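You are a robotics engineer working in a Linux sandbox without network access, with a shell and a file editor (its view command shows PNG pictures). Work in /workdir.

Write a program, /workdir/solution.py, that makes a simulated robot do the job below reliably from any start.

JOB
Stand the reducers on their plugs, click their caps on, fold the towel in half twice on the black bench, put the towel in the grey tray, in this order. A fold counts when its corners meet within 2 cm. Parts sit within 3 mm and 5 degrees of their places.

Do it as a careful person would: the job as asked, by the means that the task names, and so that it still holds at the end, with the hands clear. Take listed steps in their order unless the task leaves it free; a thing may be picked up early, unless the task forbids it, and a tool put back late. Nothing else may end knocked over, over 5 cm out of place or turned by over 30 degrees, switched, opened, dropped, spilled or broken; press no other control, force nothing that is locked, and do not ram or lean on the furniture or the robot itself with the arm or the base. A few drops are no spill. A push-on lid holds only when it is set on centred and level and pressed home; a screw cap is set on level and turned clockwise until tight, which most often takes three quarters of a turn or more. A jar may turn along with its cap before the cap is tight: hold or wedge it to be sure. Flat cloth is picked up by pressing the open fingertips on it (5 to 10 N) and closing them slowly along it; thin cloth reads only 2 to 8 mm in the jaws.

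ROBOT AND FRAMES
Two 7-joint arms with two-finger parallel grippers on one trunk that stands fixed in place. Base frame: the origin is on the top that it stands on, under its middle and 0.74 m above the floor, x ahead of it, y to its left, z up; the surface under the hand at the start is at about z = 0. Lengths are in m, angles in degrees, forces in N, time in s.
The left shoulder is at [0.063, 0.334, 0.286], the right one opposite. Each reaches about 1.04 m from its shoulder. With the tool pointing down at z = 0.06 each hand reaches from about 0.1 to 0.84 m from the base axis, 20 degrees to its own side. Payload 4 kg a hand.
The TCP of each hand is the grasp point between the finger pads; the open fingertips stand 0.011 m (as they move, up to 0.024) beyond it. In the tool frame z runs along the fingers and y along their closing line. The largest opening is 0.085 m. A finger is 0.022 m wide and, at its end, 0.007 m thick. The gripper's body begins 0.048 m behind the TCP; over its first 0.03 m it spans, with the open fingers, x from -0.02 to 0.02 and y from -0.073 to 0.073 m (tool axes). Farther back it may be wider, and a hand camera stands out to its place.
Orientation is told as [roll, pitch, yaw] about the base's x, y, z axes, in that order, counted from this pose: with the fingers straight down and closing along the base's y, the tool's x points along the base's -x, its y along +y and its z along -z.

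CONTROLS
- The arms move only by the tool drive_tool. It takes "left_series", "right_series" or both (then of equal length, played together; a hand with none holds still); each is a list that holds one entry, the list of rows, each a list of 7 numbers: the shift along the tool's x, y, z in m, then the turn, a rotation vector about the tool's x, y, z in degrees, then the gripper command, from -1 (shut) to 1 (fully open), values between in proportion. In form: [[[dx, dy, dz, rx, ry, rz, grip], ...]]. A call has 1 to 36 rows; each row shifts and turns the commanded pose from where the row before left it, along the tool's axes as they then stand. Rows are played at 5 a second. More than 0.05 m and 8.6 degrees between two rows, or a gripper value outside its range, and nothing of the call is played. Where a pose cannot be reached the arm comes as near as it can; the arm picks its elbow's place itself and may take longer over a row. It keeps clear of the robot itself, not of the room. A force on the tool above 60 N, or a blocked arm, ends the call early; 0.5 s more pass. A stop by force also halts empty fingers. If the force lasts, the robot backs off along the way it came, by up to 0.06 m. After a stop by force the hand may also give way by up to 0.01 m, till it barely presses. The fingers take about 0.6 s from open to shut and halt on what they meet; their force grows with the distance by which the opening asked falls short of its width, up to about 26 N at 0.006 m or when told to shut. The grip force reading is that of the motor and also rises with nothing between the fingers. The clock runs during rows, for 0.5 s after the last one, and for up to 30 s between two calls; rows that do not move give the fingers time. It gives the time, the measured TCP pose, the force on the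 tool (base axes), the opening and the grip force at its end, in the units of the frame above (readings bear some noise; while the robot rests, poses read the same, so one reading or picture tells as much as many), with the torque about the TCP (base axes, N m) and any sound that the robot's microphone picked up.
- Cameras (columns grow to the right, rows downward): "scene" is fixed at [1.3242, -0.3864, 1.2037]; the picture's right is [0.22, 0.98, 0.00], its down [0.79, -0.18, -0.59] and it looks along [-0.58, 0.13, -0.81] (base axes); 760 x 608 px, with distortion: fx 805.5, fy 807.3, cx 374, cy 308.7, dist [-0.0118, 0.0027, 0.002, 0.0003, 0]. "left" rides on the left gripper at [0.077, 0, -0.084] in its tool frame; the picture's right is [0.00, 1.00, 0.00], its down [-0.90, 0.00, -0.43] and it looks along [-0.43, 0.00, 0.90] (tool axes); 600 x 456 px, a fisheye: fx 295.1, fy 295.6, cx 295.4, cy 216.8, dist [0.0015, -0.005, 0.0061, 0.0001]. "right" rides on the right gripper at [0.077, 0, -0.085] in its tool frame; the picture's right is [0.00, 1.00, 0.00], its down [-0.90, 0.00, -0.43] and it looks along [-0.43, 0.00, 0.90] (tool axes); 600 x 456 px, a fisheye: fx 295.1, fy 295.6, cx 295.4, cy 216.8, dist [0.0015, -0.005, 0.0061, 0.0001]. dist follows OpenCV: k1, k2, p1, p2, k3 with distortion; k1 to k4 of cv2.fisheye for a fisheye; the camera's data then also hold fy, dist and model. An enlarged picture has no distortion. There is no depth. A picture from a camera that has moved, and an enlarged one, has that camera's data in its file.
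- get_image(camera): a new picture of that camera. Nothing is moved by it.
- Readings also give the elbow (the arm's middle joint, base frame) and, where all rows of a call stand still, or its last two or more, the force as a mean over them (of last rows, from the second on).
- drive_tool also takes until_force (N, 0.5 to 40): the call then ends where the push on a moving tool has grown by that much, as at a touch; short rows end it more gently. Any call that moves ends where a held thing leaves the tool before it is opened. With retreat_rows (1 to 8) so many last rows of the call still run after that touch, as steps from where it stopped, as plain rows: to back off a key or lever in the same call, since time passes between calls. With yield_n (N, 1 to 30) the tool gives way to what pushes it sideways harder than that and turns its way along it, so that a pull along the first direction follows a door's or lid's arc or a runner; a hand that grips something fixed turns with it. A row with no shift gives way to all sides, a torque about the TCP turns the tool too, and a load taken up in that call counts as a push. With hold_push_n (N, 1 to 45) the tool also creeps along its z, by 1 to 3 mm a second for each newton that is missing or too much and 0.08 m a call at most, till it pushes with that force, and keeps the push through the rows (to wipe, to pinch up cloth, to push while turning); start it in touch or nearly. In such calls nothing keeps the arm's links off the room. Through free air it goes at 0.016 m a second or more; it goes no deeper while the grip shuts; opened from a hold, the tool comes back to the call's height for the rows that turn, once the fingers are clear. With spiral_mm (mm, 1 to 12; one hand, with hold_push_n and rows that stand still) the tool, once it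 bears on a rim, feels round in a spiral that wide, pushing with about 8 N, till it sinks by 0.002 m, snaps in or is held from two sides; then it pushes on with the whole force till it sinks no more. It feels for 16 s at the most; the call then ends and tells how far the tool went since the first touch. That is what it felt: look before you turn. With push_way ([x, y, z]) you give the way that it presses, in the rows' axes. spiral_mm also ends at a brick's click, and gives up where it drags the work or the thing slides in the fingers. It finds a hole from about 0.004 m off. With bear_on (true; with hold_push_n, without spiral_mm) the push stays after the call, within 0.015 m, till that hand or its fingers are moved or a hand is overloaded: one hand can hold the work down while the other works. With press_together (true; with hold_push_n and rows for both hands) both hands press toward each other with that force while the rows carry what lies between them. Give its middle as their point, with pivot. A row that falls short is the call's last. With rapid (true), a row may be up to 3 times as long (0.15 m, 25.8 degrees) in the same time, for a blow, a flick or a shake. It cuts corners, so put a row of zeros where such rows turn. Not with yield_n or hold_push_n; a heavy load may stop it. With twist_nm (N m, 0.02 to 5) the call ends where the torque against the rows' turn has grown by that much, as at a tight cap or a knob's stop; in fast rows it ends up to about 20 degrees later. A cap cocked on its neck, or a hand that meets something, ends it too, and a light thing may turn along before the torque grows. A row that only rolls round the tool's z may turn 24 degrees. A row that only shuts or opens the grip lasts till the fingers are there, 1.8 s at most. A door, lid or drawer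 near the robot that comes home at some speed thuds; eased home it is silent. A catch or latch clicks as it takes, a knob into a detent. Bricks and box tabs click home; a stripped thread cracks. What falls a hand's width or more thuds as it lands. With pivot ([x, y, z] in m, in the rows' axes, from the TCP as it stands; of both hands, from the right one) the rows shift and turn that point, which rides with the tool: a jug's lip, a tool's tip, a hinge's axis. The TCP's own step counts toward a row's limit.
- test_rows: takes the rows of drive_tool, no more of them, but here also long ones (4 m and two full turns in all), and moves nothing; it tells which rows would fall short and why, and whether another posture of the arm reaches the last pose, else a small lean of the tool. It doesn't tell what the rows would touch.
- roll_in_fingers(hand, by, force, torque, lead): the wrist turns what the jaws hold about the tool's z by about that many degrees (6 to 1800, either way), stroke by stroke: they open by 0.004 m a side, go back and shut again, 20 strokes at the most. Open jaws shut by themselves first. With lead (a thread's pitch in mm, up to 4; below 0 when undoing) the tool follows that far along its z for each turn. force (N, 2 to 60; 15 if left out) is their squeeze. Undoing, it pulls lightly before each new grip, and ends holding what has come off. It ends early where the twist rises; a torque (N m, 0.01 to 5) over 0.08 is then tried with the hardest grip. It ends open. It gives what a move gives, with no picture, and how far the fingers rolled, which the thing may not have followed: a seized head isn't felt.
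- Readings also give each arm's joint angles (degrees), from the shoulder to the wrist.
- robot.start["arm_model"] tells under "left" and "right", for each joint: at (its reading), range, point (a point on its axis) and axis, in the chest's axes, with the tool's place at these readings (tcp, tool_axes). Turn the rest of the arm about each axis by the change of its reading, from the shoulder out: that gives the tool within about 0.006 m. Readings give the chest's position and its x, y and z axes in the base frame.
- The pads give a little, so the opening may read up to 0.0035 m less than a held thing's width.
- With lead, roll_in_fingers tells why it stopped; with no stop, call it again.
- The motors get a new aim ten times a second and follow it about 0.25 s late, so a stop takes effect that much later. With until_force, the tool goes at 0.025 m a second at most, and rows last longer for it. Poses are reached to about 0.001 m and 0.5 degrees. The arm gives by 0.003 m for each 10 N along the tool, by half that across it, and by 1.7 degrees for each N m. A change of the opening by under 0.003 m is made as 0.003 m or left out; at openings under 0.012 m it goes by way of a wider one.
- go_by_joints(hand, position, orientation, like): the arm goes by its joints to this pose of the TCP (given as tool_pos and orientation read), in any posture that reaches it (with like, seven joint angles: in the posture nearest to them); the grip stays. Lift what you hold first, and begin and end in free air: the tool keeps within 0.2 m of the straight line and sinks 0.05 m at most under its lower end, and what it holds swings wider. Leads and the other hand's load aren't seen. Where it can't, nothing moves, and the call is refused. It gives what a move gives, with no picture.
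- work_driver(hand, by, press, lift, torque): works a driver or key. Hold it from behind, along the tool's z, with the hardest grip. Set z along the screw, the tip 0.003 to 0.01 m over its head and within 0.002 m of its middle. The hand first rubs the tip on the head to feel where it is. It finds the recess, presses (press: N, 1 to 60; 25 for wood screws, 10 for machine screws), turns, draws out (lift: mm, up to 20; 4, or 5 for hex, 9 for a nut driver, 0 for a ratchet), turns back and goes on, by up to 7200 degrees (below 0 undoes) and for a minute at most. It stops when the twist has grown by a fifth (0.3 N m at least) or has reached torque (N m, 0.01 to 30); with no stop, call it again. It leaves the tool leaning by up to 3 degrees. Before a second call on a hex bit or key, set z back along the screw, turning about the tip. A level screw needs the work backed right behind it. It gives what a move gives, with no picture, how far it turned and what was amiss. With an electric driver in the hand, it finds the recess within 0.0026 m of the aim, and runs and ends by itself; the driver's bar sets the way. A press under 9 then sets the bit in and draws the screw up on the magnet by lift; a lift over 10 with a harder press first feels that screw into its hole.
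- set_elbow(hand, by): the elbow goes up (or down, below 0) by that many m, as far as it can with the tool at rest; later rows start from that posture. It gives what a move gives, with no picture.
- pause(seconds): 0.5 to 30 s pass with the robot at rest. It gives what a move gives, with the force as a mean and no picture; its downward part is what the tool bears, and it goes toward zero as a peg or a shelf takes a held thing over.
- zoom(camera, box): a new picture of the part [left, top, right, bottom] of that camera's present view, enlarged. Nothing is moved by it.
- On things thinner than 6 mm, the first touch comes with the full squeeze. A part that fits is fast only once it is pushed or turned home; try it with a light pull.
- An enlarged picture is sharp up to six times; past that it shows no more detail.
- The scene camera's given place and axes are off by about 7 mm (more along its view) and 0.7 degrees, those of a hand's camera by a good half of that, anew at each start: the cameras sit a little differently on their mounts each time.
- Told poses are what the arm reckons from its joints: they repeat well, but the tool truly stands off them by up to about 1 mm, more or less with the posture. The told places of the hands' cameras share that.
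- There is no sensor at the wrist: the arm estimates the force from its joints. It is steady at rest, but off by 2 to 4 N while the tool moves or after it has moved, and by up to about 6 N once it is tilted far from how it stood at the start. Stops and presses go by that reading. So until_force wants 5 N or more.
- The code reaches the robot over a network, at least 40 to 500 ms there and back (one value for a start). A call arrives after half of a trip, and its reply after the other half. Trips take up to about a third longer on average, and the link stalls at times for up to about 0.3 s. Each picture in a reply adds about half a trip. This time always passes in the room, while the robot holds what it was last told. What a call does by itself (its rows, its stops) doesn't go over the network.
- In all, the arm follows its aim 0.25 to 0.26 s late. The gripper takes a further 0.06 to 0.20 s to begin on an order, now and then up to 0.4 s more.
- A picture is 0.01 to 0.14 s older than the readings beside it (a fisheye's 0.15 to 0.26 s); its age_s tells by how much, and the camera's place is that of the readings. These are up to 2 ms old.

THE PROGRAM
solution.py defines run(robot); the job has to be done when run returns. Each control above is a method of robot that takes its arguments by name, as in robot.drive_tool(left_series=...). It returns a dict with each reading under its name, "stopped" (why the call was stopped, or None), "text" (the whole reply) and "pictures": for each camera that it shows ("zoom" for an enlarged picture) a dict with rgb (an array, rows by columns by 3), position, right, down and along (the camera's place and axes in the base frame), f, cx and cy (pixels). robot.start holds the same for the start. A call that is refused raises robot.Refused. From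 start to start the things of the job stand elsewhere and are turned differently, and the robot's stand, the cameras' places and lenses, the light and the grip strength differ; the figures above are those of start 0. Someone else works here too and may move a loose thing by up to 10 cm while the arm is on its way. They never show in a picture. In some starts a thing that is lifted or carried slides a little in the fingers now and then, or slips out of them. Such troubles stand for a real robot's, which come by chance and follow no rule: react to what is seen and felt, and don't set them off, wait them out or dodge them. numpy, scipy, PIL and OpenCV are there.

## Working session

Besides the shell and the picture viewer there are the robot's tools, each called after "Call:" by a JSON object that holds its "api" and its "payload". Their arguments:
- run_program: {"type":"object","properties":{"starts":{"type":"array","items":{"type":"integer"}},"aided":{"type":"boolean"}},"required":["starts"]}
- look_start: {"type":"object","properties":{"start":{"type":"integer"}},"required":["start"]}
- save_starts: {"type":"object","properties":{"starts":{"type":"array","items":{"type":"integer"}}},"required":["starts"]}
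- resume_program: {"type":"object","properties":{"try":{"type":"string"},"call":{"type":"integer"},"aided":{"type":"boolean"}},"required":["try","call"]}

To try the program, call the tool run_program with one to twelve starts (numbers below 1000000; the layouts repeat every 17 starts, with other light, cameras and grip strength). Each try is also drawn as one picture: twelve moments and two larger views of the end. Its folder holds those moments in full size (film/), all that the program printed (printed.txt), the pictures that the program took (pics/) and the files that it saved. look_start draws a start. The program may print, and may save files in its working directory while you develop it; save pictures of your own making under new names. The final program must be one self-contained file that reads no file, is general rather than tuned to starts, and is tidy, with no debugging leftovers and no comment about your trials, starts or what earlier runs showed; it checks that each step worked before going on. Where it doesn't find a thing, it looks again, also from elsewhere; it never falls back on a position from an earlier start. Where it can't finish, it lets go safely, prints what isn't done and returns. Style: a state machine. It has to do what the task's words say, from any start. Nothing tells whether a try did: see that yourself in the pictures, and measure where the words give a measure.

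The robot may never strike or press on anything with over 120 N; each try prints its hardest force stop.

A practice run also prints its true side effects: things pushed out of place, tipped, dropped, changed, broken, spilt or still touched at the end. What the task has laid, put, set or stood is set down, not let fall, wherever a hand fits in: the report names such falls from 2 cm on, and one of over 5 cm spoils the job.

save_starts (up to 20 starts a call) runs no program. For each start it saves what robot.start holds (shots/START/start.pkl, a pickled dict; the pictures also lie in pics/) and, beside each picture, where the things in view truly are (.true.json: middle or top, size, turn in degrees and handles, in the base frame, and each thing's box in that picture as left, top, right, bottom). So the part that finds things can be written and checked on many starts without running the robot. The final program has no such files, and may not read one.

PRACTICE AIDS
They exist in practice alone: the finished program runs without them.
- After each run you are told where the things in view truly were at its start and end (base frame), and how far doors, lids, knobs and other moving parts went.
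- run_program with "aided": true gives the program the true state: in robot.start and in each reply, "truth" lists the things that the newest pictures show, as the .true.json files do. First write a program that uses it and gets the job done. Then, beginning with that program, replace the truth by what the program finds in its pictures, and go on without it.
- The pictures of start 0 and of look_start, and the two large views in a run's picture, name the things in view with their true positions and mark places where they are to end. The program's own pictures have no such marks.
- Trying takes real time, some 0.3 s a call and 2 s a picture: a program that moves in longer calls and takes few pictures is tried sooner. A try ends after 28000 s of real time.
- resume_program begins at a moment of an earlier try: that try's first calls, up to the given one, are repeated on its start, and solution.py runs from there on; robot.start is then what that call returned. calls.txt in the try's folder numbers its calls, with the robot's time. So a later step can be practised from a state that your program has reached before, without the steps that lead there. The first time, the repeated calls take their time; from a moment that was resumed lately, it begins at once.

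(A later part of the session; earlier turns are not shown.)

```bash
cd /workdir && cat dev/src/00_head.py dev/src/05_dbg.py dev/src/10_view.py
```

```text
"""Fits reducers and dust caps on their plate, then folds the towel twice and lays it in the tray.

Lengths are in metres, angles in degrees and places in the robot's base frame. A pose of a hand is
[x, y, z, yaw, lean, side]: the TCP, its turn about the vertical, and its tilt about the closing
line (lean) and across it (side).
"""
import itertools
from dataclasses import dataclass, field

import cv2
import numpy as np
from scipy import ndimage
from scipy.optimize import least_squares, minimize
from scipy.spatial.transform import Rotation

HANDS = ("left", "right")
UP = np.array([0.0, 0.0, 1.0])
TOOL_DOWN = np.diag([-1.0, 1.0, -1.0])
OPEN = 0.085


class Trouble(Exception):
    """A step has not worked; the state machine decides how to go on."""


# ---------------------------------------------------------------- geometry

def norm(v):
    return np.linalg.norm(v, axis=-1)


def unit(v):
    v = np.asarray(v, float)
    return v / np.maximum(norm(v), 1e-9)[..., None]


def heading(degrees):
    angle = np.radians(degrees)
    return np.stack([np.cos(angle), np.sin(angle)], -1)


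def bearing(v):
    v = np.asarray(v, float)
    return np.degrees(np.arctan2(v[..., 1], v[..., 0]))


def across(v):
    """The plane vector turned by a quarter turn to the left."""
    v = np.asarray(v, float)
    return np.stack([-v[..., 1], v[..., 0]], -1)


def wrap(degrees):
    return (degrees + 180.0) % 360.0 - 180.0


def at_height(xy, z):
    xy = np.asarray(xy, float)[..., :2]
    return np.concatenate([xy, np.broadcast_to(z, xy.shape[:-1])[..., None]], -1)


def grid(*axes):
    return np.stack(np.meshgrid(*axes, indexing="ij"), -1)


def ring(count):
    return heading(np.arange(count) * 360.0 / count)


def tool_axes(pose):
    """The tool's axes, as columns, of one pose or an array of them."""
    pose = np.asarray(pose, float)
    flat = pose.reshape(-1, 6)
    turn = Rotation.from_rotvec(flat[:, 3:4] * UP, degrees=True).as_matrix()
    tilt = Rotation.from_rotvec(flat[:, [5, 4, 3]] * [1, 1, 0], degrees=True).as_matrix()
    return (turn @ TOOL_DOWN @ tilt).reshape(pose.shape[:-1] + (3, 3))


def tool_angles(axes):
    """Yaw, lean and side of a tool with these axes."""
    whole = Rotation.from_matrix(TOOL_DOWN @ axes)
    quat = whole.as_quat()
    twist = 2 * np.arctan2(quat[2], quat[3])
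    side, lean, _ = (Rotation.from_rotvec(-twist * UP) * whole).as_rotvec(degrees=True)
    return np.array([wrap(-np.degrees(twist)), lean, side])


def shifted(pose, by):
    pose = np.array(pose, float)
    pose[..., :len(by)] += by
    return pose


def raised(pose, z):
    pose = np.array(pose, float)
    pose[..., 2] = z
    return pose


def tip_reach(width):
    """How far the fingertips stand beyond the TCP at this opening."""
    return np.interp(width, [0, 0.018, 0.035, 0.046, 0.055, 0.07, 0.085],
                     [0.0239, 0.0242, 0.0232, 0.0217, 0.02, 0.0162, 0.0106])


def dbg(*args):
    def fmt(a):
        if isinstance(a, (list, tuple)): return '[' + ' '.join(fmt(b) for b in a) + ']'
        if isinstance(a, np.ndarray): return fmt(a.tolist()) if a.ndim else fmt(a.item())
        if isinstance(a, (float, np.floating)): return ('%.3f' if abs(a) < 1 else '%.1f') % a
        return str(a)
    with open('dbg.txt', 'a') as f: f.write(' '.join(fmt(a) for a in args) + '\n')




import time as _time
_T0 = _time.time()
def dbg_clock(): return _time.time() - _T0
# ---------------------------------------------------------------- pictures

class View:
    """A picture, its camera and the colour measures that the finders work on."""

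    def __init__(self, picture, camera, tool=None):
        self.camera = camera
        self.tool = tool
        self.rgb = picture["rgb"]
        self.told_place = np.array(picture["position"], float)
        u, _, vt = np.linalg.svd(np.array([picture[k] for k in ("right", "down", "along")], float))
        self.told_axes = u @ vt
        self.focal = np.array([picture["f"], picture.get("fy", picture["f"])])
        self.centre = np.array([picture["cx"], picture["cy"]])
        self.fisheye = picture.get("model") == "fisheye"
        self.dist = np.array(picture.get("dist", np.zeros(5)), float)
        self.mount(np.zeros(6))
        self.clear = self._clear_part()
        self._measure_colours()

    def mount(self, error):
        """Correct the told camera by a shift and a turn in its own axes."""
        self.place = self.told_place + error[:3] @ self.told_axes
        self.axes = cv2.Rodrigues(np.array(error[3:], float))[0].T @ self.told_axes
        return self

    def _bent(self, q):
        """Where the lens puts the camera-frame directions q, in focal lengths."""
        k = self.dist
        if self.fisheye:
            radius = np.hypot(q[..., 0], q[..., 1]) + 1e-12
            angle = np.arctan2(radius, q[..., 2])
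            bend = np.polyval([k[3], k[2], k[1], k[0], 1], np.minimum(angle, 1.4) ** 2)
            return q[..., :2] * (angle * bend / radius)[..., None]
        depth = np.maximum(q[..., 2], 1e-3)
        x, y = q[..., 0] / depth, q[..., 1] / depth
        r2 = np.minimum(x * x + y * y, 3.0)
        bend = np.polyval([k[4], k[1], k[0], 1], r2)
        return np.stack([x * bend + 2 * k[2] * x * y + k[3] * (r2 + 2 * x * x),
                         y * bend + k[2] * (r2 + 2 * y * y) + 2 * k[3] * x * y], -1)

    def project(self, points):
        return self._bent((np.asarray(points, float) - self.place) @ self.axes.T) * self.focal + self.centre

    def rays(self, pixels):
        wanted = (np.asarray(pixels, float) - self.centre) / self.focal
        guess = wanted
        for _ in range(4):
            if self.fisheye:
                angle = norm(guess)
                q = at_height(unit(guess) * np.sin(angle)[..., None], np.cos(angle))
            else:
                q = at_height(guess, 1.0)
            guess = guess + wanted - self._bent(q)
        return unit(q) @ self.axes

    def on_level(self, pixels, z):
        """Where the rays of these pixels meet the level z."""
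        rays = self.rays(pixels)
        return (self.place + rays * ((z - self.place[2]) / np.minimum(rays[..., 2], -0.02))[..., None])[..., :2]

    def read(self, image, pixels, outside=0.0):
        """The image's values at these pixels."""
        pixels = np.asarray(pixels, float)
        flat = pixels.reshape(-1, 2).T[::-1]
        return ndimage.map_coordinates(image, flat, output=np.float32, order=1, cval=outside).reshape(pixels.shape[:-1])

    def shows(self, points):
        return self.read(self.clear, self.project(points)) > 0.99

    def pixel_size(self, point):
        return norm(point - self.place) / self.focal[0]

    def _clear_part(self):
        """Ones where the picture shows the room, zeros at its border and on the camera's own hand."""
        clear = np.zeros(self.rgb.shape[:2], np.uint8)
        clear[3:-3, 3:-3] = 1
        if self.fisheye:
            rows, columns = np.indices(clear.shape)
            clear[np.hypot(columns - self.centre[0], rows - self.centre[1]) > 1.03 * self.focal[0]] = 0
        if self.tool is not None:
            place, axes, width = self.tool
            gap, tip = width / 2, tip_reach(width)
            pad = [(gap - 0.002, tip + 0.003), (gap + 0.010, tip + 0.003), (gap + 0.016, tip - 0.04), (gap - 0.002, tip - 0.04)]
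            link = [(gap - 0.001, tip - 0.042), (gap + 0.03, tip - 0.036), (gap / 2 + 0.055, -0.08), (gap / 2, -0.075)]
            palm = [(0.0, -0.06), (0.03, -0.06), (0.06, -0.12), (0.0, -0.12)]
            for sign, (outline, half) in itertools.product((-1, 1), ((pad, 0.014), (link, 0.02), (palm, 0.022))):
                corners = np.array([(x, sign * y, z) for y, z in outline for x in (-half, half)])
                hull = cv2.convexHull(self.project(place + corners @ axes.T).round().astype(np.int32))
                cv2.fillConvexPoly(clear, hull, 0)
        return clear

    def _measure_colours(self):
        """Brightness and four colour measures, free of the picture's colour cast."""
        rgb = cv2.GaussianBlur(self.rgb.astype(np.float32), (0, 0), 0.6) + 6
        some = rgb[::4, ::4][self.clear[::4, ::4] > 0]
        some = some[(some.min(1) > 35) & (some.max(1) < 250)]
        shares = some / some.mean(1, keepdims=True)
        grey = np.ones(3)
        for spread in (0.2, 0.1, 0.05):
            near = shares[norm(shares - grey) < spread]
            grey = np.median(near, 0) if len(near) > 50 else grey
        r, g, b = np.moveaxis(rgb / grey.astype(np.float32), -1, 0)
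        self.bright = (r + g + b) / 3
        level = self.bright + 15
        self.colours = {"red": (r - g - np.maximum(g - b, 0)) / level,
                        "yellow": (np.minimum(r, g) - b - np.abs(r - g) / 2) / level,
                        "green": (g - np.maximum(r, b - 0.3 * np.maximum(b - r, 0))) / level,
                        "blue": (b - np.maximum(r, 2 * g - b)) / level,
                        "pale": (r - b) / level,
                        "bright": np.log(level)}


class Plan:
    """A grid on the bench, on which pictures are laid out as seen from above."""

    def __init__(self, low, high, step):
        self.low, self.step = np.array(low, float), step
        self.places = grid(np.arange(low[0], high[0], step), np.arange(low[1], high[1], step))

    @classmethod
    def around(cls, middle, half, step):
        return cls(np.array(middle[:2]) - half, np.array(middle[:2]) + half, step)

    def lay(self, view, z, *images):
        pixels = view.project(at_height(self.places, z)).astype(np.float32)
        return [cv2.remap(np.asarray(image, np.float32), pixels, None, cv2.INTER_LINEAR) for image in images]

    def place(self, cells):
        return self.low + np.asarray(cells, float) * self.step

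    def cell(self, places):
        return (np.asarray(places, float)[..., :2] - self.low) / self.step

    def read(self, image, places, outside=0.0):
        cells = self.cell(places)
        values = ndimage.map_coordinates(image, cells.reshape(-1, 2).T, output=np.float32, order=1, cval=outside)
        return values.reshape(cells.shape[:-1])

    def peaks(self, score, least, apart):
        size = 2 * int(apart / self.step) + 1
        tops = (score >= cv2.dilate(score, np.ones((size, size), np.uint8))) & (score > least)
        return sorted(((float(score[tuple(c)]), self.place(c)) for c in np.argwhere(tops)), key=lambda peak: -peak[0])

    def ring_match(self, image, valid, radius, sign, soft):
        """For every cell, the share of a circle round it along which the image has an edge.

        The sign is 1 for a rise outward, -1 for a fall and 0 for either; soft is the
        slope per cell that counts as half an edge.
        """
        slopes = [cv2.Sobel(image, cv2.CV_32F, dx, dy, scale=0.125) for dx, dy in ((0, 1), (1, 0))]
        size = np.hypot(*slopes)
        gx, gy = (slope * (valid > 0.99) / (size + soft) for slope in slopes)
        reach = int(radius / self.step) + 3
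        offsets = grid(*[np.arange(-reach, reach + 1.0)] * 2)
        weight = np.exp(-0.5 * ((norm(offsets) - radius / self.step) / 0.7) ** 2)
        nx, ny = np.moveaxis(unit(offsets), -1, 0)
        if sign:
            terms = ((gx, sign * nx), (gy, sign * ny))
        else:
            scale = 1 / np.maximum(np.hypot(gx, gy), 1e-6)
            terms = (((gx * gx - gy * gy) * scale, nx * nx - ny * ny), (2 * gx * gy * scale, 2 * nx * ny))
        return sum(cv2.filter2D(part.astype(np.float32), -1, kernel * weight / weight.sum()) for part, kernel in terms)


@dataclass
class Edges:
    """Points of a model's outline, and the edges that a picture shows beside them."""
    view: View
    points: np.ndarray
    normals: np.ndarray
    pixels: np.ndarray
    sought: int

    def misses(self, points):
        """Pixels by which the model's points miss their edges when they stand at these places."""
        return np.sum((self.view.project(points) - self.pixels) * self.normals, -1)


def find_edges(view, measure, sign, points, places, normals, reach):
    """Seek an edge of a colour measure within reach pixels of each model point, along its normal."""
    steps = np.arange(-reach - 1.5, reach + 1.6, 0.5)
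    start = view.project(places)
    line = start[:, None] + normals[:, None] * steps[:, None]
    visible = view.read(view.clear, line).min(1) > 0.99
    slope = ndimage.gaussian_filter1d(view.read(view.colours[measure], line), 1.3, axis=1, order=1)
    slope = slope * sign if sign else np.abs(slope)
    best = 2 + (slope * np.exp(-0.5 * (steps / (1.2 * reach)) ** 2))[:, 2:-2].argmax(1)
    before, top, after = (slope[np.arange(len(best)), best + k] for k in (-1, 0, 1))
    offset = steps[best] + np.clip(0.25 * (before - after) / np.minimum(before - 2 * top + after, -1e-9), -0.5, 0.5)
    good = visible & (top > 0.012) & (np.abs(offset) < reach)
    return Edges(view, points[good], normals[good], (start + normals * offset[:, None])[good], int(visible.sum()))


def round_outline(view, circles, foot, axes):
    """Points and normals of the outline of a round body, given by (radius, height) circles."""
    points = np.concatenate([at_height(radius * ring(96), height) for radius, height in circles])
    normals = ring(40)
    return points[np.argmax(view.project(foot + points @ axes.T) @ normals.T, 0)], normals


def fit_edges(edges, placed, guess, spread):
    """The parameters that lay the outlines on their edges, and the share of the outlines that then fits.

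    placed(parameters, points) tells where model points stand; spread is how far each
    parameter is expected to lie from the guess.
    """
    guess, spread = np.asarray(guess, float), np.asarray(spread, float)

    def misses(parameters):
        return np.concatenate([e.misses(placed(parameters, e.points)) for e in edges])

    steps = least_squares(lambda s: np.r_[misses(guess + s * spread), 0.5 * s], np.zeros(len(guess)),
                          loss="soft_l1", f_scale=0.4, max_nfev=20).x
    found = guess + steps * spread
    return found, np.sum(np.abs(misses(found)) < 1.2) / max(sum(e.sought for e in edges), 30)
```

```bash
cd /workdir && cat dev/src/30_body.py
```

```text
# ---------------------------------------------------------------- the robot

class Body:
    """The robot's arms, grippers and cameras."""

    def __init__(self, robot):
        self.robot = robot
        self.reading = robot.start
        self.sounds = ""
        self.opening = {hand: OPEN for hand in HANDS}
        self.mounts = {camera: np.zeros(6) for camera in ("scene",) + HANDS}
        self.shoulder, self.wrist_sense = {}, {}
        for hand in HANDS:
            model = robot.start["arm_model"][hand]
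            points = np.array(model["point"])
            self.shoulder[hand] = points[1] + robot.start["chest position"]
            self.wrist_sense[hand] = np.sign(np.dot(model["axis"][6], np.array(model["tool_axes"])[2]))
            self.upper_arm, self.forearm = norm(points[3] - points[1]), norm(points[5] - points[3])
            self.hand_length = norm(points[5] - model["tcp"])

    def place(self, hand):
        return np.array(self.reading[f"{hand}_tool_pos"], float)

    def axes(self, hand):
        return Rotation.from_euler("xyz", self.reading[f"{hand}_orientation"], degrees=True).as_matrix() @ TOOL_DOWN

    def width(self, hand):
        return self.reading[f"{hand}_width"]

    def force(self, hand):
        return np.array(self.reading[f"{hand}_force"], float)

    def pose(self, hand):
        """The measured pose; its yaw counts whole turns as the last joint does."""
        pose = np.r_[self.place(hand), tool_angles(self.axes(hand))]
        wound = self.middle_yaw(hand, pose) - self.wrist_sense[hand] * self.reading[f"{hand}_joint angles"][6]
        pose[3] = wound + wrap(pose[3] - wound)
        return pose

    def middle_yaw(self, hand, place):
        """The yaw at which the last joint is in the middle of its range."""
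        return bearing(np.asarray(place)[..., :2] - self.shoulder[hand][:2]) + 180.0

    def arm(self, hand, poses):
        """Wrist and elbow for these poses, and the room in metres that is left to the arm's limits."""
        along = tool_axes(poses)[..., 2]
        wrist = poses[..., :3] - self.hand_length * along
        span = wrist - self.shoulder[hand]
        length = np.clip(norm(span), 0.15, self.upper_arm + self.forearm - 1e-4)
        ahead = (length ** 2 + self.upper_arm ** 2 - self.forearm ** 2) / (2 * length)
        aside = unit(UP - unit(span) * unit(span)[..., 2:])
        elbow = self.shoulder[hand] + unit(span) * ahead[..., None] + aside * np.sqrt(self.upper_arm ** 2 - ahead ** 2)[..., None]
        bend = np.degrees(np.arccos(np.clip(np.sum(unit(wrist - elbow) * along, -1), -1, 1)))
        wound = np.abs(poses[..., 3] - self.middle_yaw(hand, poses))
        limits = [self.upper_arm + self.forearm - 0.012 - norm(span), norm(span) - 0.255, norm(span[..., :2]) - 0.15,
                  (112 - bend) * 0.003, (bend - 12) * 0.003, (150 - wound) * 0.002]
        return wrist, elbow, np.min(limits, 0)

    def view(self, camera, picture=None):
        """A new picture of that camera, or one that was taken with the present readings."""
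        picture = picture or self.robot.get_image(camera=camera)["pictures"][camera]
        tool = (self.place(camera), self.axes(camera), self.width(camera)) if camera in HANDS else None
        return View(picture, camera, tool).mount(self.mounts[camera])

    def rows(self, tracks, openings):
        rows = []
        for before, after, opening in zip(tracks[:-1], tracks[1:], openings):
            axes = tool_axes(before)
            turn = Rotation.from_matrix(axes.T @ tool_axes(after)).as_rotvec(degrees=True)
            grip = np.clip(2 * opening / OPEN - 1, -1, 1)
            rows.append([float(v) for v in (*((after[:3] - before[:3]) @ axes), *turn, grip)])
        return rows

    def move(self, paths, speed=0.2, openings=None, rest=1, least=1, **options):
        """Drive each hand through its poses, leg by leg and together, then stand still for some rows.

        Openings are reached gradually over the first leg. Returns why the call was stopped, if it was.
        """
        paths = {hand: np.atleast_2d(np.array(path, float)) for hand, path in paths.items()}
        tracks = {hand: [self.pose(hand)] for hand in paths}
        grips = {hand: [] for hand in paths}
        for leg in range(len(next(iter(paths.values())))):
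            steps = {hand: paths[hand][leg] - tracks[hand][-1] for hand in paths}
            count = max(max(norm(step[:3]) / (0.2 * speed), norm(step[3:]) / 8.0) for step in steps.values())
            count = max(int(np.ceil(count - 1e-6)), least)
            for hand, step in steps.items():
                wanted = (openings or {}).get(hand, self.opening[hand])
                tracks[hand] += list(tracks[hand][-1] + np.outer(np.arange(1, count + 1) / count, step))
                grips[hand] += list(np.linspace(self.opening[hand], wanted, count + 1)[1:])
                self.opening[hand] = wanted
        rows = {hand: self.rows(track + track[-1:] * rest, grips[hand] + grips[hand][-1:] * rest) for hand, track in tracks.items()}
        return self.play(rows, **options)

    def play(self, rows, **options):
        for first in range(0, len(next(iter(rows.values()))), 36):
            self.reading = self.robot.drive_tool(**{f"{hand}_series": [part[first:first + 36]] for hand, part in rows.items()}, **options)
            self.sounds += f" {self.reading.get('heard') or ''}"
            if self.reading["stopped"]:
                break
        return self.reading["stopped"]

    def stay(self, hands, rows=1, **options):
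        return self.move({hand: self.pose(hand) for hand in hands}, rest=rows - 1, **options)

    def grip(self, openings, rows=1, **options):
        """Bring the fingers to these openings over so many rows, with the hands at rest."""
        return self.move({hand: self.pose(hand) for hand in openings}, openings=openings, least=rows, **options)

    def settle(self, hand, pose):
        """Go to a pose close by, and take out what the arm falls short of it."""
        for _ in range(3):
            miss = pose - self.pose(hand)
            if norm(miss[:2]) < 0.0004 and abs(miss[2]) < 0.001 and norm(miss[3:]) < 0.5:
                break
            self.move({hand: pose}, speed=0.08)

    def lift(self, hand, by, speed=0.12):
        return self.move({hand: shifted(self.pose(hand), [0, 0, by])}, speed=speed)

    def lower(self, hand, z, force, speed=0.02):
        """Go straight down to this height; True if the hand met something on the way."""
        return bool(self.move({hand: raised(self.pose(hand), z)}, speed=speed, until_force=force))

    def push_down(self, hand, force, rows, **options):
        """Bear down with this force, wherever the fingers point."""
        return self.stay([hand], rows, hold_push_n=force, push_way=[float(v) for v in -self.axes(hand)[2]], **options)

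    def elbow_up(self, hand):
        short = self.arm(hand, self.pose(hand))[1][2] - self.reading[f"{hand}_elbow"][2]
        if short > 0.025:
            self.reading = self.robot.set_elbow(hand=hand, by=float(short))


def hand_balls(width):
    """Balls [x, y, z, radius], in the tool's frame, that cover a hand at this opening."""
    gap, tip = width / 2, tip_reach(width)
    finger = [(-0.007, gap + 0.004, tip - 0.005, 0.005), (0.007, gap + 0.004, tip - 0.005, 0.005),
              (-0.005, gap + 0.007, tip - 0.022, 0.009), (0.005, gap + 0.007, tip - 0.022, 0.009),
              (0.0, gap + 0.016, tip - 0.046, 0.017), (0.0, gap / 2 + 0.034, -0.068, 0.021)]
    trunk = [(0.0, 0.0, z, 0.046) for z in (-0.1, -0.15, -0.2, -0.25, -0.31)]
    fittings = [(0.086, 0.0, -0.097, 0.026), (0.056, 0.0, -0.115, 0.02), (0.055, 0.0, -0.19, 0.045), (-0.045, 0.0, -0.105, 0.03)]
    return np.array(finger + [(x, -y, z, r) for x, y, z, r in finger] + trunk + fittings)


class Room:
    """What the hands have to keep clear of, and the choice of poses and ways among it."""

    def __init__(self, body):
        self.body = body
        self.plate = self.leaflet = self.tray = self.brink = None
        self.posts = np.zeros((0, 4))

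    def balls(self, hand, poses, width):
        """Middles and radii of balls over the hand, then over the arm, and the room to the arm's limits."""
        local = hand_balls(width)
        middles = poses[..., None, :3] + np.einsum("...ij,kj->...ki", tool_axes(poses), local[:, :3])
        wrist, elbow, room = self.body.arm(hand, poses)
        shares = np.linspace(0.2, 1.0, 5)[:, None]
        shoulder = self.body.shoulder[hand]
        limbs = [wrist[..., None, :] + shares * (elbow - wrist)[..., None, :], shoulder + shares * (elbow - shoulder)[..., None, :]]
        return np.concatenate([middles] + limbs, -2), np.r_[local[:, 3], np.full(10, 0.05)], room

    def gaps(self, hand, poses, width, posts=None, other=None):
        """For each pose, the least gap between the arm and things, and the room to the arm's limits.

        Posts are upright cylinders [x, y, radius, top]; other is the pose of the other hand.
        """
        poses = np.asarray(poses, float)
        middles, radii, room = self.balls(hand, poses, width)
        own = [(*self.body.shoulder[h][:2], 0.06, 0.36) for h in HANDS] + [(0.0, 0.0, 0.06, 0.16), (-0.01, 0.0, 0.035, 1.0)]
        posts = np.concatenate([self.posts if posts is None else np.reshape(posts, (-1, 4)), own])
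        near = middles[..., :-10, None, :]
        beside = np.maximum(norm(near[..., :2] - posts[:, :2]) - posts[:, 2], 0.0)
        gap = (np.hypot(beside, np.maximum(near[..., 2] - posts[:, 3], 0.0)).min(-1) - radii[:-10]).min(-1)
        gap = np.minimum(gap, (middles[..., 4:, 2] - radii[4:])[..., radii[4:] > 0.015].min(-1))
        if self.leaflet is not None:
            gap = np.minimum(gap, (self._to_leaflet(middles) - radii).min(-1) - 0.008)
        if self.tray is not None:
            beside = np.abs(np.abs(in_frame(self.tray, middles)).max(-1) - TRAY_HALF)
            gap = np.minimum(gap, (np.hypot(beside, np.maximum(middles[..., 2] - TRAY_RIM, 0.0)) - radii).min(-1))
        fellow = HANDS[1 - HANDS.index(hand)]
        others, other_radii, _ = self.balls(fellow, self.body.pose(fellow) if other is None else np.asarray(other), self.body.opening[fellow])
        apart = norm(middles[..., :, None, :] - others[..., None, :, :]) - radii[:, None] - other_radii
        return np.minimum(gap, apart.min((-1, -2)) - 0.01), room

    def _to_leaflet(self, points):
        local = in_frame(self.leaflet, points)
        depth, height = local[..., 1] + LEAFLET_HALF[1], points[..., 2]
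        slope = unit(LEAFLET_SLOPE)
        front = height * -slope[0] - depth * slope[1]
        over = -depth * slope[0] + height * slope[1] - norm(LEAFLET_SLOPE)
        section = np.where((front > 0) & (over > 0), np.hypot(front, over),
                           np.max([front, height - LEAFLET_SLOPE[1], depth - 2 * LEAFLET_HALF[1]], 0))
        return np.hypot(np.maximum(section, 0.0), np.maximum(np.abs(local[..., 0]) - LEAFLET_HALF[0], 0.0))

    def clearance(self, places, overhang=0.0):
        """How far these places of the bench are from the things that stay on it, and from its edges."""
        def outside(pose, half):
            beyond = np.abs(in_frame(pose, places)) - half
            return norm(np.maximum(beyond, 0.0)) + np.minimum(beyond.max(-1), 0.0)

        feet = [*(self.body.shoulder[hand][:2] for hand in HANDS), np.zeros(2)]
        gaps = [norm(places - foot) - 0.055 for foot in feet]
        gaps += [outside(pose, half) for pose, half in ((self.plate, PLATE_HALF), (self.leaflet, LEAFLET_HALF), (self.tray, TRAY_HALF)) if pose is not None]
        if self.brink is not None:
            depth = in_frame(self.brink, places)[..., 1]
            gaps += [depth + overhang, BENCH_DEPTH - depth]
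        return np.min(gaps, 0)

    def in_sight(self, view, place):
        """Whether the camera sees this place of the bench, and not the leaflet in front of it."""
        return self.leaflet is None or self._to_leaflet(np.linspace(at_height(place, 0.02), view.place, 80)).min() > 0.004

    def strain(self, hand, poses, width, posts=None, other=None, rise=0.06):
        """How awkward it is to work at each pose and to rise from it; 100 and more where it can't be done."""
        poses = np.asarray(poses, float)
        gap, room = np.minimum(self.gaps(hand, poses, width, posts, other),
                               self.gaps(hand, shifted(poses, [0, 0, rise]), width, posts, other))
        wound = np.abs(poses[..., 3] - self.body.middle_yaw(hand, poses))
        return (600 * np.maximum(0.014 - gap, 0) + 30 * np.maximum(0.04 - gap, 0) + 60 * np.maximum(0.025 - room, 0)
                + (wound / 110) ** 2 + 100 * (gap < 0.001) + (room < 0) * (100 - 1000 * room))

    def way(self, hand, goal, height, width):
        """Poses that lead from where the hand is to the goal: up, across and down."""
        start = self.body.pose(hand)
        aside = across(unit(goal[:2] - start[:2]))
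        best = None
        for extra, bow in sorted(itertools.product((0.0, 0.05, 0.12, 0.24), (0.0, -0.08, 0.08, -0.18, 0.18)), key=lambda c: c[0] + abs(c[1])):
            first, last = (raised(pose, max(pose[2], height + extra)) for pose in (start, goal))
            path = [first, shifted((first + last) / 2, bow * aside), last, goal]
            legs = np.concatenate([np.linspace(a, b, 8) for a, b in zip(path[:2], path[1:3])])
            gap, room = self.gaps(hand, legs, width)
            slack = min(gap.min() - min(0.02, gap[0], gap[-1]), room.min() - min(0.0, room[0]))
            if best is None or slack > best[0]:
                best = slack, path
            if slack > -0.001:
                break
        return [pose for before, pose in zip([start] + best[1], best[1]) if norm(pose - before) > 0.002] or [goal]

    def travel(self, hand, goal, height, opening=None, speed=0.24):
        """Take the hand to the goal, crossing at this height at least."""
        body = self.body
        opening = body.opening[hand] if opening is None else opening
        for _ in range(3):
            path = self.way(hand, goal, height, max(opening, body.width(hand)))
            stopped = body.move({hand: path}, speed=speed, openings={hand: opening}, rest=2)
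            miss = body.pose(hand) - goal
            if norm(miss[:3]) < 0.006 and norm(miss[3:]) < 3.0:
                return
            if stopped and "left the tool" in stopped:
                raise Trouble("the load has left the fingers")
            body.elbow_up(hand)
        raise Trouble(f"the {hand} hand doesn't get to its place")



    def look_pose(self, hand, target, height, turn=0.0):
        """An easy pose, about this much turned from the wrist's middle, whose camera looks at the target."""
        yaws = self.body.middle_yaw(hand, target) + turn + np.arange(-45.0, 46.0, 15.0)
        options = grid(yaws, np.arange(-30.0, 41.0, 10.0), [0.0, 0.04, 0.08]).reshape(-1, 3)
        poses = np.c_[np.tile(at_height(target, height), (len(options), 1)), options[:, :2], np.zeros(len(options))]
        poses[:, :2] -= heading(options[:, 0] + 180) * (0.1 * height - 0.03) + unit(target[:2] - self.body.shoulder[hand][:2]) * options[:, 2:]
        strain = self.strain(hand, poses, OPEN, rise=0.0) + np.abs(options[:, 1]) / 10 + 20 * options[:, 2] + np.abs(options[:, 0] - yaws[3]) / 20
        return poses[strain.argmin()]

    def look(self, hand, target, height, turn=0.0):
        self.travel(hand, self.look_pose(hand, target, height, turn), height, OPEN)
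        return self.body.view(hand)

    def park(self, hand):
        """Take the hand out of the way, to its own side."""
        place = self.body.shoulder[hand][:2] + 0.31 * heading(5.0 if hand == "left" else -25.0)
        self.travel(hand, np.r_[place, 0.34, self.body.middle_yaw(hand, place), 0.0, 0.0], 0.2, OPEN)
```

```bash
cd /workdir && cat dev/src/20_things.py dev/src/22_bench.py dev/src/25_cloth.py
```

```text
# ---------------------------------------------------------------- the rigid things

@dataclass(frozen=True)
class Kind:
    """A round thing. Each outline is a colour measure, its sign outward, and (radius, height) circles."""
    name: str
    size: str
    radius: float
    height: float
    grip_width: float
    grip_height: float
    outlines: tuple
    colour: str = ""


def reducer_kind(size, foot, top, bore, height):
    outlines = (("bright", 0, ((top, height),)), ("bright", 1, ((bore, height),)), ("bright", -1, ((foot, 0.003),)))
    return Kind(f"{size} reducer", size, foot, height, 2 * top, height - 0.016, outlines)


def cap_kind(size, colour, radius):
    outlines = ((colour, -1, ((radius, 0.0), (radius, 0.0115))),)
    return Kind(f"{colour} cap", size, radius, 0.012, 2 * radius, 0.002, outlines, colour)


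def plug_kind(size, radius):
    outlines = (("pale", -1, ((radius, 0.0), (radius, 0.0085), (radius - 0.0028, 0.012))),)
    return Kind(f"{size} plug", size, radius, 0.012, 0.0, 0.0, outlines)


REDUCERS = {"large": reducer_kind("large", 0.0275, 0.0198, 0.0118, 0.045),
            "small": reducer_kind("small", 0.020, 0.0148, 0.0078, 0.040)}
CAPS = {"large": cap_kind("large", "red", 0.023), "small": cap_kind("small", "yellow", 0.0182)}
PLUGS = {"large": plug_kind("large", 0.0195), "small": plug_kind("small", 0.0115)}
PLATE_TOP = 0.012
PLATE_HALF = np.array([0.114, 0.070])
SEATS = [(size, np.array([x, y])) for size, y in (("large", -0.036), ("small", 0.036)) for x in (-0.075, 0.0, 0.075)]
LEAFLET_HALF = np.array([0.21, 0.0965])
LEAFLET_SLOPE = np.array([-0.134, 0.265])
BENCH_PART = ((0.0, -1.1), (1.1, 0.35))


@dataclass(eq=False)
class Part:
    kind: Kind
    place: np.ndarray
    score: float = 0.0
    level: float = 0.0


def on_bench(pose, local):
    """Plane points of a thing that stands at [x, y, yaw], in the base frame."""
    pose, local = np.asarray(pose, float), np.asarray(local, float)
    ahead = heading(pose[..., 2])
    return pose[..., :2] + local[..., :1] * ahead + local[..., 1:2] * across(ahead)


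def in_frame(pose, places):
    """Base-frame places in the frame of a thing that stands at [x, y, yaw]."""
    offset, ahead = np.asarray(places, float)[..., :2] - pose[:2], heading(pose[2])
    return np.stack([offset @ ahead, offset @ across(ahead)], -1)


def kind_edges(view, kind, foot, reach, axes=np.eye(3), outlines=None):
    """The edges of a round thing whose foot is about at this place."""
    found = []
    for measure, sign, circles in outlines or kind.outlines:
        points, normals = round_outline(view, circles, foot, axes)
        if kind in REDUCERS.values() and circles[0][1] < kind.height / 2:
            eye = (view.place - foot) @ axes
            hidden = np.zeros(len(points), bool)
            for radius, height in ((kind.grip_width / 2, kind.height), (0.8 * kind.radius, 0.016)):
                crossing = points + (eye - points) * (height - points[:, 2:]) / (eye[2] - points[:, 2:])
                hidden |= norm(crossing[:, :2]) < radius + 0.002
            points, normals = points[~hidden], normals[~hidden]
        if len(points):
            found.append(find_edges(view, measure, sign, points, foot + points @ axes.T, normals, reach))
    return found


def measure_upright(view, kind, place, level=0.0, doubt=0.004):
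    """The exact place of an upright round thing that stands near this one, and how well it fits."""
    fit = 0.0
    for reach in (max(doubt / view.pixel_size(at_height(place, level)), 2.5), 2.5, 2.0):
        edges = kind_edges(view, kind, at_height(place, level), reach)
        place, fit = fit_edges(edges, lambda xy, points: points + at_height(xy, level), place, [0.01, 0.01])
    return place, fit


def upright_score(view, plan, kind, level=0.0):
    """For each cell, how much the picture looks as if such a thing stood there."""
    blur = max(0.6, 0.4 * plan.step / view.pixel_size(at_height(plan.places.mean((0, 1)), 0.0)))
    scores = []
    for measure, sign, circles in kind.outlines:
        radius, height = np.mean(circles, 0)
        image, valid = plan.lay(view, level + height, cv2.GaussianBlur(view.colours[measure], (0, 0), blur), view.clear)
        scores.append(np.maximum(plan.ring_match(image, valid, radius, sign, 0.02), 0.0))
    return np.prod(scores, 0) ** (1 / len(scores))


def find_parts(view, plan, level=0.0):
    """The upright reducers and caps that the picture shows on this level."""
    found = []
    for kind in (*REDUCERS.values(), *CAPS.values()):
        for score, place in plan.peaks(upright_score(view, plan, kind, level), 0.4, 0.015)[:8]:
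            if kind.colour:
                inside = view.read(view.colours[kind.colour], view.project(at_height(place + 0.6 * kind.radius * ring(8), level + 0.008)))
                if np.median(inside) < 0.12:
                    continue
            place, fit = measure_upright(view, kind, place, level, doubt=0.003)
            if score * fit > 0.4:
                found.append(Part(kind, place, score * fit, level))
    kept = []
    for part in sorted(found, key=lambda p: -p.score):
        if all(norm(part.place - other.place) > 0.03 for other in kept):
            kept.append(part)
    return kept


def seat_place(plate, index):
    return on_bench(plate, SEATS[index][1])


def find_plate(view):
    """[x, y, yaw] of the blue plate, from its six plugs, or None."""
    plan = Plan(*BENCH_PART, 0.002)
    matches = {size: cv2.GaussianBlur(upright_score(view, plan, kind, PLATE_TOP), (0, 0), 1.0) for size, kind in PLUGS.items()}
    blue = plan.lay(view, PLATE_TOP, view.colours["blue"])[0]
    between = np.array([(x, y) for x in (-0.04, 0.04) for y in (-0.05, 0.0, 0.05)])
    best, plate = 0.25, None
    for _, middle in plan.peaks(matches["large"], 0.2, 0.02)[:30]:
        yaws = np.arange(0.0, 360.0, 1.5)
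        poses = np.c_[middle - SEATS[1][1][1] * across(heading(yaws)), yaws]
        score = np.mean([plan.read(matches[size], on_bench(poses, local)) for size, local in SEATS], 0)
        score *= np.mean(plan.read(blue, on_bench(poses[:, None], between)) > 0.08, 1)
        if score.max() > best:
            best, plate = score.max(), poses[score.argmax()]
    return plate


def plug_edges(view, plate, reach, seats=range(len(SEATS))):
    """The edges of the bare plugs, with their model points in the plate's frame."""
    axes = Rotation.from_euler("z", plate[2], degrees=True).as_matrix()
    found = []
    for index in seats:
        size, local = SEATS[index]
        edges = kind_edges(view, PLUGS[size], at_height(seat_place(plate, index), PLATE_TOP), reach, axes)[0]
        edges.points = edges.points + at_height(local, PLATE_TOP)
        found.append(edges)
    return found


def on_plate(plate, points):
    return at_height(on_bench(plate, points), points[:, 2])


def measure_plate(view, plate, seats=range(len(SEATS))):
    fit = 0.0
    for reach in (5.0, 3.0, 2.0):
        plate, fit = fit_edges(plug_edges(view, plate, reach, seats), on_plate, plate, [0.01, 0.01, 2.0])
    return plate, fit


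def calibrate_on_plate(views, plates):
    """The error of a hand camera's mount, the plate's pose and the fit, from views of the plugs from several sides."""
    spread = np.array([0.004] * 3 + [0.008] * 3 + [0.01, 0.01, 1.0])
    guess, steps = np.r_[np.zeros(6), plates[-1]], np.zeros(9)

    def misses(steps):
        values = guess + steps * spread
        for view in views:
            view.mount(values[:6])
        return np.concatenate([e.misses(on_plate(values[6:], e.points)) for e in edges] + [3 * steps])

    for reach in (7.0, 3.0, 2.0):
        edges = [e for view, plate in zip(views, plates) for e in plug_edges(view, plate, reach)]
        steps = least_squares(misses, steps, loss="soft_l1", f_scale=0.6).x
        fit = np.sum(np.abs(misses(steps)) < 1.2) / sum(e.sought for e in edges)
        values = guess + steps * spread
        plates = [values[6:]] * len(views)
    return values[:6], values[6:], fit


def calibrate_on_parts(view, seen, known):
    """The error of a camera's mount, from where its picture shows things whose places are known."""
    def middles(parts):
        return np.array([at_height(p.place, 0.7 * p.kind.height) for p in parts])

    offsets = [k.place - s.place for s in seen for k in known if s.kind == k.kind and norm(k.place - s.place) < 0.07]
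    if len(offsets) < 3:
        return None
    shift = max(offsets, key=lambda o: sum(norm(o - other) < 0.012 for other in offsets))
    pairs = [(s, k) for s in seen for k in known if s.kind == k.kind and norm(k.place - s.place - shift) < 0.02]
    if len(pairs) < 3:
        return None
    pixels = view.project(middles([s for s, _ in pairs]))
    points = middles([k for _, k in pairs])
    spread = np.array([0.004] * 3 + [0.008] * 3) * (1 if view.fisheye else 2)
    steps = least_squares(lambda s: np.r_[(view.mount(s * spread).project(points) - pixels).ravel(), 0.5 * s],
                          np.zeros(6), loss="soft_l1", f_scale=0.7).x
    return steps * spread


def measure_held(view, kind, foot):
    """Where the foot of a held part is, by how much the part has swung about the closing line, and the fit."""
    axes = view.tool[1]

    def swung(angle):
        return Rotation.from_rotvec(axes[:, 1] * angle, degrees=True).as_matrix()

    def placed(values, points):
        return foot + kind.height * UP + values[:3] + (points - kind.height * UP) @ swung(values[3]).T

    def refine(guess, spread):
        values, fit = guess, 0.0
        for reach in (6.0, 4.0, 2.5, 2.0):
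            edges = kind_edges(view, kind, placed(values, np.zeros(3)), reach, swung(values[3]))
            values, fit = fit_edges(edges, placed, guess, spread)
        return values, fit

    values, fit = refine(np.zeros(4), [0.003, 0.003, 0.0001, 0.1] if kind.colour else [0.003, 0.003, 0.001, 3.0])
    if fit < 0.6:
        slides = [0.004 * axes[:, 0], -0.004 * axes[:, 0], -0.004 * UP, -0.009 * UP]
        others = [refine(np.r_[slide, 0.0], [0.003, 0.003, 0.001, 3.0]) for slide in slides]
        values, fit = max([(values, fit)] + others, key=lambda found: found[1] - 20 * norm(found[0][:3]))
    return placed(values, np.zeros(3)), values[3], fit


def leaflet_points(leaflet, along, up):
    """Points of the leaflet's face, by their distance along its foot and their share of its height."""
    local = np.stack([along, -LEAFLET_HALF[1] - LEAFLET_SLOPE[0] * up], -1)
    places = on_bench(leaflet, local)
    return at_height(places, LEAFLET_SLOPE[1] * up)


def find_leaflet(view):
    """[x, y, yaw] of the standing leaflet, from its light sheet and its dark blue panel, and how well it fits."""
    bench = np.percentile(view.colours["bright"][view.clear > 0], 25)
    paper = np.clip((view.colours["bright"] - bench - 0.15) / 0.25, 0, 1) * (np.abs(view.colours["pale"]) < 0.2)
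    panel = np.clip(view.colours["blue"] / 0.15, 0, 1)
    spots = np.clip(np.maximum(view.colours["red"], view.colours["yellow"]) / 0.2, 0, 1)
    marks = [(paper, grid(np.linspace(-0.195, 0.195, 9), [0.035, 0.5]), 1.0),
             (paper, grid([-0.2, -0.1, 0.04, 0.2], [0.1, 0.25, 0.4]), 1.0),
             (paper, grid(np.linspace(-0.195, 0.195, 9), [-0.04]), -1.0),
             (panel, grid([0.062, 0.102, 0.146, 0.187], [0.1, 0.21, 0.355]), 1.5),
             (spots, grid([0.081, 0.124, 0.167], [0.14, 0.29]), 1.0)]

    def score(poses, blur):
        total = 0.0
        for image, where, weight in marks:
            where = where.reshape(-1, 2)
            pixels = view.project(leaflet_points(poses[:, None], where[:, 0], where[:, 1]))
            total = total + weight * view.read(cv2.GaussianBlur(image.astype(np.float32), (0, 0), blur), pixels).mean(1)
        return total

    poses = grid(np.arange(-0.2, 0.8, 0.016), np.arange(-1.0, 0.0, 0.016), np.arange(30.0, 200.0, 6.0)).reshape(-1, 3)
    first = view.read(cv2.GaussianBlur(panel, (0, 0), 5), view.project(leaflet_points(poses, np.array(0.124), np.array(0.22))))
    poses = poses[first > 0.15]
    if not len(poses):
        return None, 0.0
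    near = grid(*[np.linspace(-0.012, 0.012, 7)] * 2, np.linspace(-4, 4, 7)).reshape(-1, 3)
    poses = (poses[np.argsort(-score(poses, 3.0))[:12], None] + near).reshape(-1, 3)
    scores = score(poses, 1.0)
    return poses[scores.argmax()], float(scores.max())




# ---------------------------------------------------------------- the bench and the tray

BENCH_DEPTH = 0.68
TRAY_HALF = 0.1215
TRAY_RIM = 0.025
SQUARE = np.array([[-1, -1], [1, -1], [1, 1], [-1, 1]])


def grey_slopes(view, plan, z):
    """The slopes of the brightness along the plan's axes, cut off at 1, where the picture is neither hidden nor coloured."""
    coloured = np.max([view.colours[name] for name in ("green", "blue", "red", "yellow")], 0) > 0.13
    usable = cv2.erode(np.uint8((view.clear > 0) & ~coloured), np.ones((5, 5), np.uint8))
    image, usable = plan.lay(view, z, cv2.GaussianBlur(view.colours["bright"], (0, 0), 0.7), usable)
    slopes = np.stack([cv2.Sobel(image, cv2.CV_32F, dx, dy, scale=0.125) for dx, dy in ((0, 1), (1, 0))], -1)
    return slopes * ((usable > 0.99) / (norm(slopes) + 8 * plan.step))[..., None]


def find_tray(view):
    """[x, y, yaw] of the square tray, and the share of its rim along which the picture has an edge."""
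    def best_of(plan, yaws):
        slopes = grey_slopes(view, plan, TRAY_RIM)
        reach = int(1.45 * TRAY_HALF / plan.step)
        offsets = grid(*[np.arange(-reach, reach + 1.0)] * 2) * plan.step
        found = []
        for yaw in yaws:
            sides = []
            for out in heading([yaw, yaw + 90]):
                edge = np.float32(np.abs(slopes @ out) - np.abs(slopes @ across(out)))
                for sign in (-1, 1):
                    side = np.exp(-0.5 * ((offsets @ out - sign * TRAY_HALF) / (0.002 + 0.3 * plan.step)) ** 2) * (np.abs(offsets @ across(out)) < 0.105)
                    sides.append(cv2.filter2D(edge, -1, side / side.sum(), borderType=cv2.BORDER_CONSTANT))
            score = np.mean(np.sqrt(np.maximum(sides, 0.0)), 0) ** 2
            cell = np.unravel_index(score.argmax(), score.shape)
            found.append((float(score[cell]), np.r_[plan.place(cell), yaw]))
        return max(found, key=lambda pair: pair[0])

    _, tray = best_of(Plan((-0.15, -0.45), (0.75, 0.55), 0.004), np.arange(0.0, 90.0, 3.0))
    score, tray = best_of(Plan.around(tray, 0.19, 0.0015), tray[2] + np.arange(-3.0, 3.1, 0.75))
    return tray, score


def find_brink(view, plate):
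    """[x, y, yaw] of the bench's front edge beside the plate, with the bench to the left of yaw, and how well it fits."""
    plan = Plan.around(view.place, 0.5, 0.002)
    slopes = grey_slopes(view, plan, 0.0)
    along = np.arange(-0.3, 0.3, 0.01)[:, None] * [1, 0]
    abreast = in_frame(plate, view.place)[0]
    tries = grid(np.arange(0.1, 0.5, 0.001), np.arange(-12.0, 12.1, 0.25)).reshape(-1, 2)
    lines = np.c_[on_bench(plate, np.c_[np.full(len(tries), abreast), tries[:, 0]]), plate[2] + 180 + tries[:, 1]]
    rise = np.float32(slopes @ across(heading(plate[2])))
    scores = plan.read(np.maximum(rise, 0.0), on_bench(lines[:, None], along)).mean(1)
    return lines[scores.argmax()], float(scores.max())
# ---------------------------------------------------------------- the towel's outline

TOWEL = np.array([0.386, 0.292])


@dataclass
class Tip:
    """A point at which the towel's outline turns; its flaw is small where it looks like a flat corner."""
    place: np.ndarray
    inward: np.ndarray
    flaw: float


def fit_line(points):
    """A point and the direction of the line through these points."""
    line = cv2.fitLine(np.float32(points) * 1000, cv2.DIST_HUBER, 1.0, 0.01, 0.01).ravel().astype(float)
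    return line[2:] / 1000, line[:2] * np.sign(line[:2] @ (points[-1] - points[0]))


def crossing(first, second):
    (a, along_a), (b, along_b) = first, second
    slant = along_a @ across(along_b)
    return a + along_a * ((b - a) @ across(along_b)) / (slant if abs(slant) > 0.05 else 0.05)


class Outline:
    """The towel as a picture shows it from above: points round it, counterclockwise and one STEP apart."""
    STEP = 0.002

    def __init__(self, view, points, hidden):
        self.view, self.points, self.hidden = view, points, hidden
        self.area = cv2.contourArea(np.float32(points))
        self.middle = (points.min(0) + points.max(0)) / 2

    @classmethod
    def find(cls, view, level=0.003):
        green = view.colours["green"]
        excess = cv2.GaussianBlur((green * (view.bright + 15)).astype(np.float32), (0, 0), 0.5)
        share = excess / np.maximum(cv2.dilate(excess, np.ones((5, 5), np.uint8)), 4.0)
        plan = Plan((-0.15, -0.95), (1.0, 0.45), 0.001)
        green, share, clear = plan.lay(view, level, green, share, view.clear)
        cloth = cv2.morphologyEx(np.uint8((green > 0.045) & (share > 0.45) & (clear > 0.99)), cv2.MORPH_CLOSE, np.ones((5, 5), np.uint8))
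        labels, count = ndimage.label(cloth)
        sure = np.bincount(labels[green > 0.12], minlength=count + 2)[1:]
        if sure.max() * plan.step ** 2 < 0.002:
            return None
        border = max(cv2.findContours(np.uint8(labels == 1 + sure.argmax()), cv2.RETR_EXTERNAL, cv2.CHAIN_APPROX_NONE)[0], key=len)
        border = ndimage.gaussian_filter1d(plan.place(border[:, 0, ::-1]), 1.5, axis=0, mode="wrap")
        if cv2.contourArea(np.float32(border), oriented=True) < 0:
            border = border[::-1]
        length = np.r_[0, np.cumsum(norm(np.diff(border, axis=0)))]
        points = np.stack([np.interp(np.arange(0, length[-1], cls.STEP), length, axis) for axis in border.T], -1)
        return cls(view, points, plan.read(cv2.erode(clear, np.ones((9, 9), np.uint8)), points) < 0.99)

    def stretch(self, index, near, far):
        """The points from near to far along the outline from this one; backward where these are negative."""
        steps = np.arange(round(abs(near) / self.STEP), round(abs(far) / self.STEP) + 1)
        return self.points[(index + int(np.sign(far)) * steps) % len(self.points)]

    def covers(self, places):
        """How far inside the outline these places lie."""
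        border = np.float32(self.points * 1000)
        return np.array([cv2.pointPolygonTest(border, (1000 * x, 1000 * y), True) for x, y in np.reshape(places, (-1, 2))]) / 1000

    def tips(self):
        """The outline's tips, the most corner-like first."""
        span = int(0.024 / self.STEP)
        ahead, behind = (unit(np.roll(self.points, shift, 0) - self.points) for shift in (-span, span))
        angle = (bearing(behind) - bearing(ahead)) % 360
        tips = []
        for index in np.flatnonzero((angle < 140) & (angle <= ndimage.minimum_filter1d(angle, 2 * span, mode="wrap")) & ~self.hidden):
            sides = [self.stretch(index, 0.008, far) for far in (0.05, -0.05)]
            lines = [fit_line(side) for side in sides]
            bent = max(np.abs((side - point) @ across(along)).max() for side, (point, along) in zip(sides, lines))
            square = abs((bearing(lines[1][1]) - bearing(lines[0][1])) % 360 - 90)
            blunt = norm(crossing(*lines) - self.points[index])
            flaw = square / 15 + bent / 0.004 + max(blunt - 0.003, 0) / 0.006
            tips.append(Tip(self.points[index], unit(ahead[index] + behind[index]), float(flaw)))
        return sorted(tips, key=lambda tip: tip.flaw)

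    def corners(self):
        """The corners of the quadrangle that the outline follows, with a long side first, and how far it strays from it."""
        box = cv2.boxPoints(cv2.minAreaRect(np.float32(self.points * 1000))).astype(float) / 1000
        nearest = np.sort(norm(self.points - box[:, None]).argmin(1))
        corners = np.array([crossing(fit_line(self.stretch(i, 0.016, 0.08)), fit_line(self.stretch(i, -0.016, -0.08))) for i in nearest])
        sides = np.roll(corners, -1, 0) - corners
        inside = np.sum((self.points[:, None] - corners) * across(unit(sides)), -1).min(1)
        first = int(norm(sides)[1::2].sum() > norm(sides)[::2].sum())
        return np.roll(corners, -first, 0), np.abs(inside).max()
```

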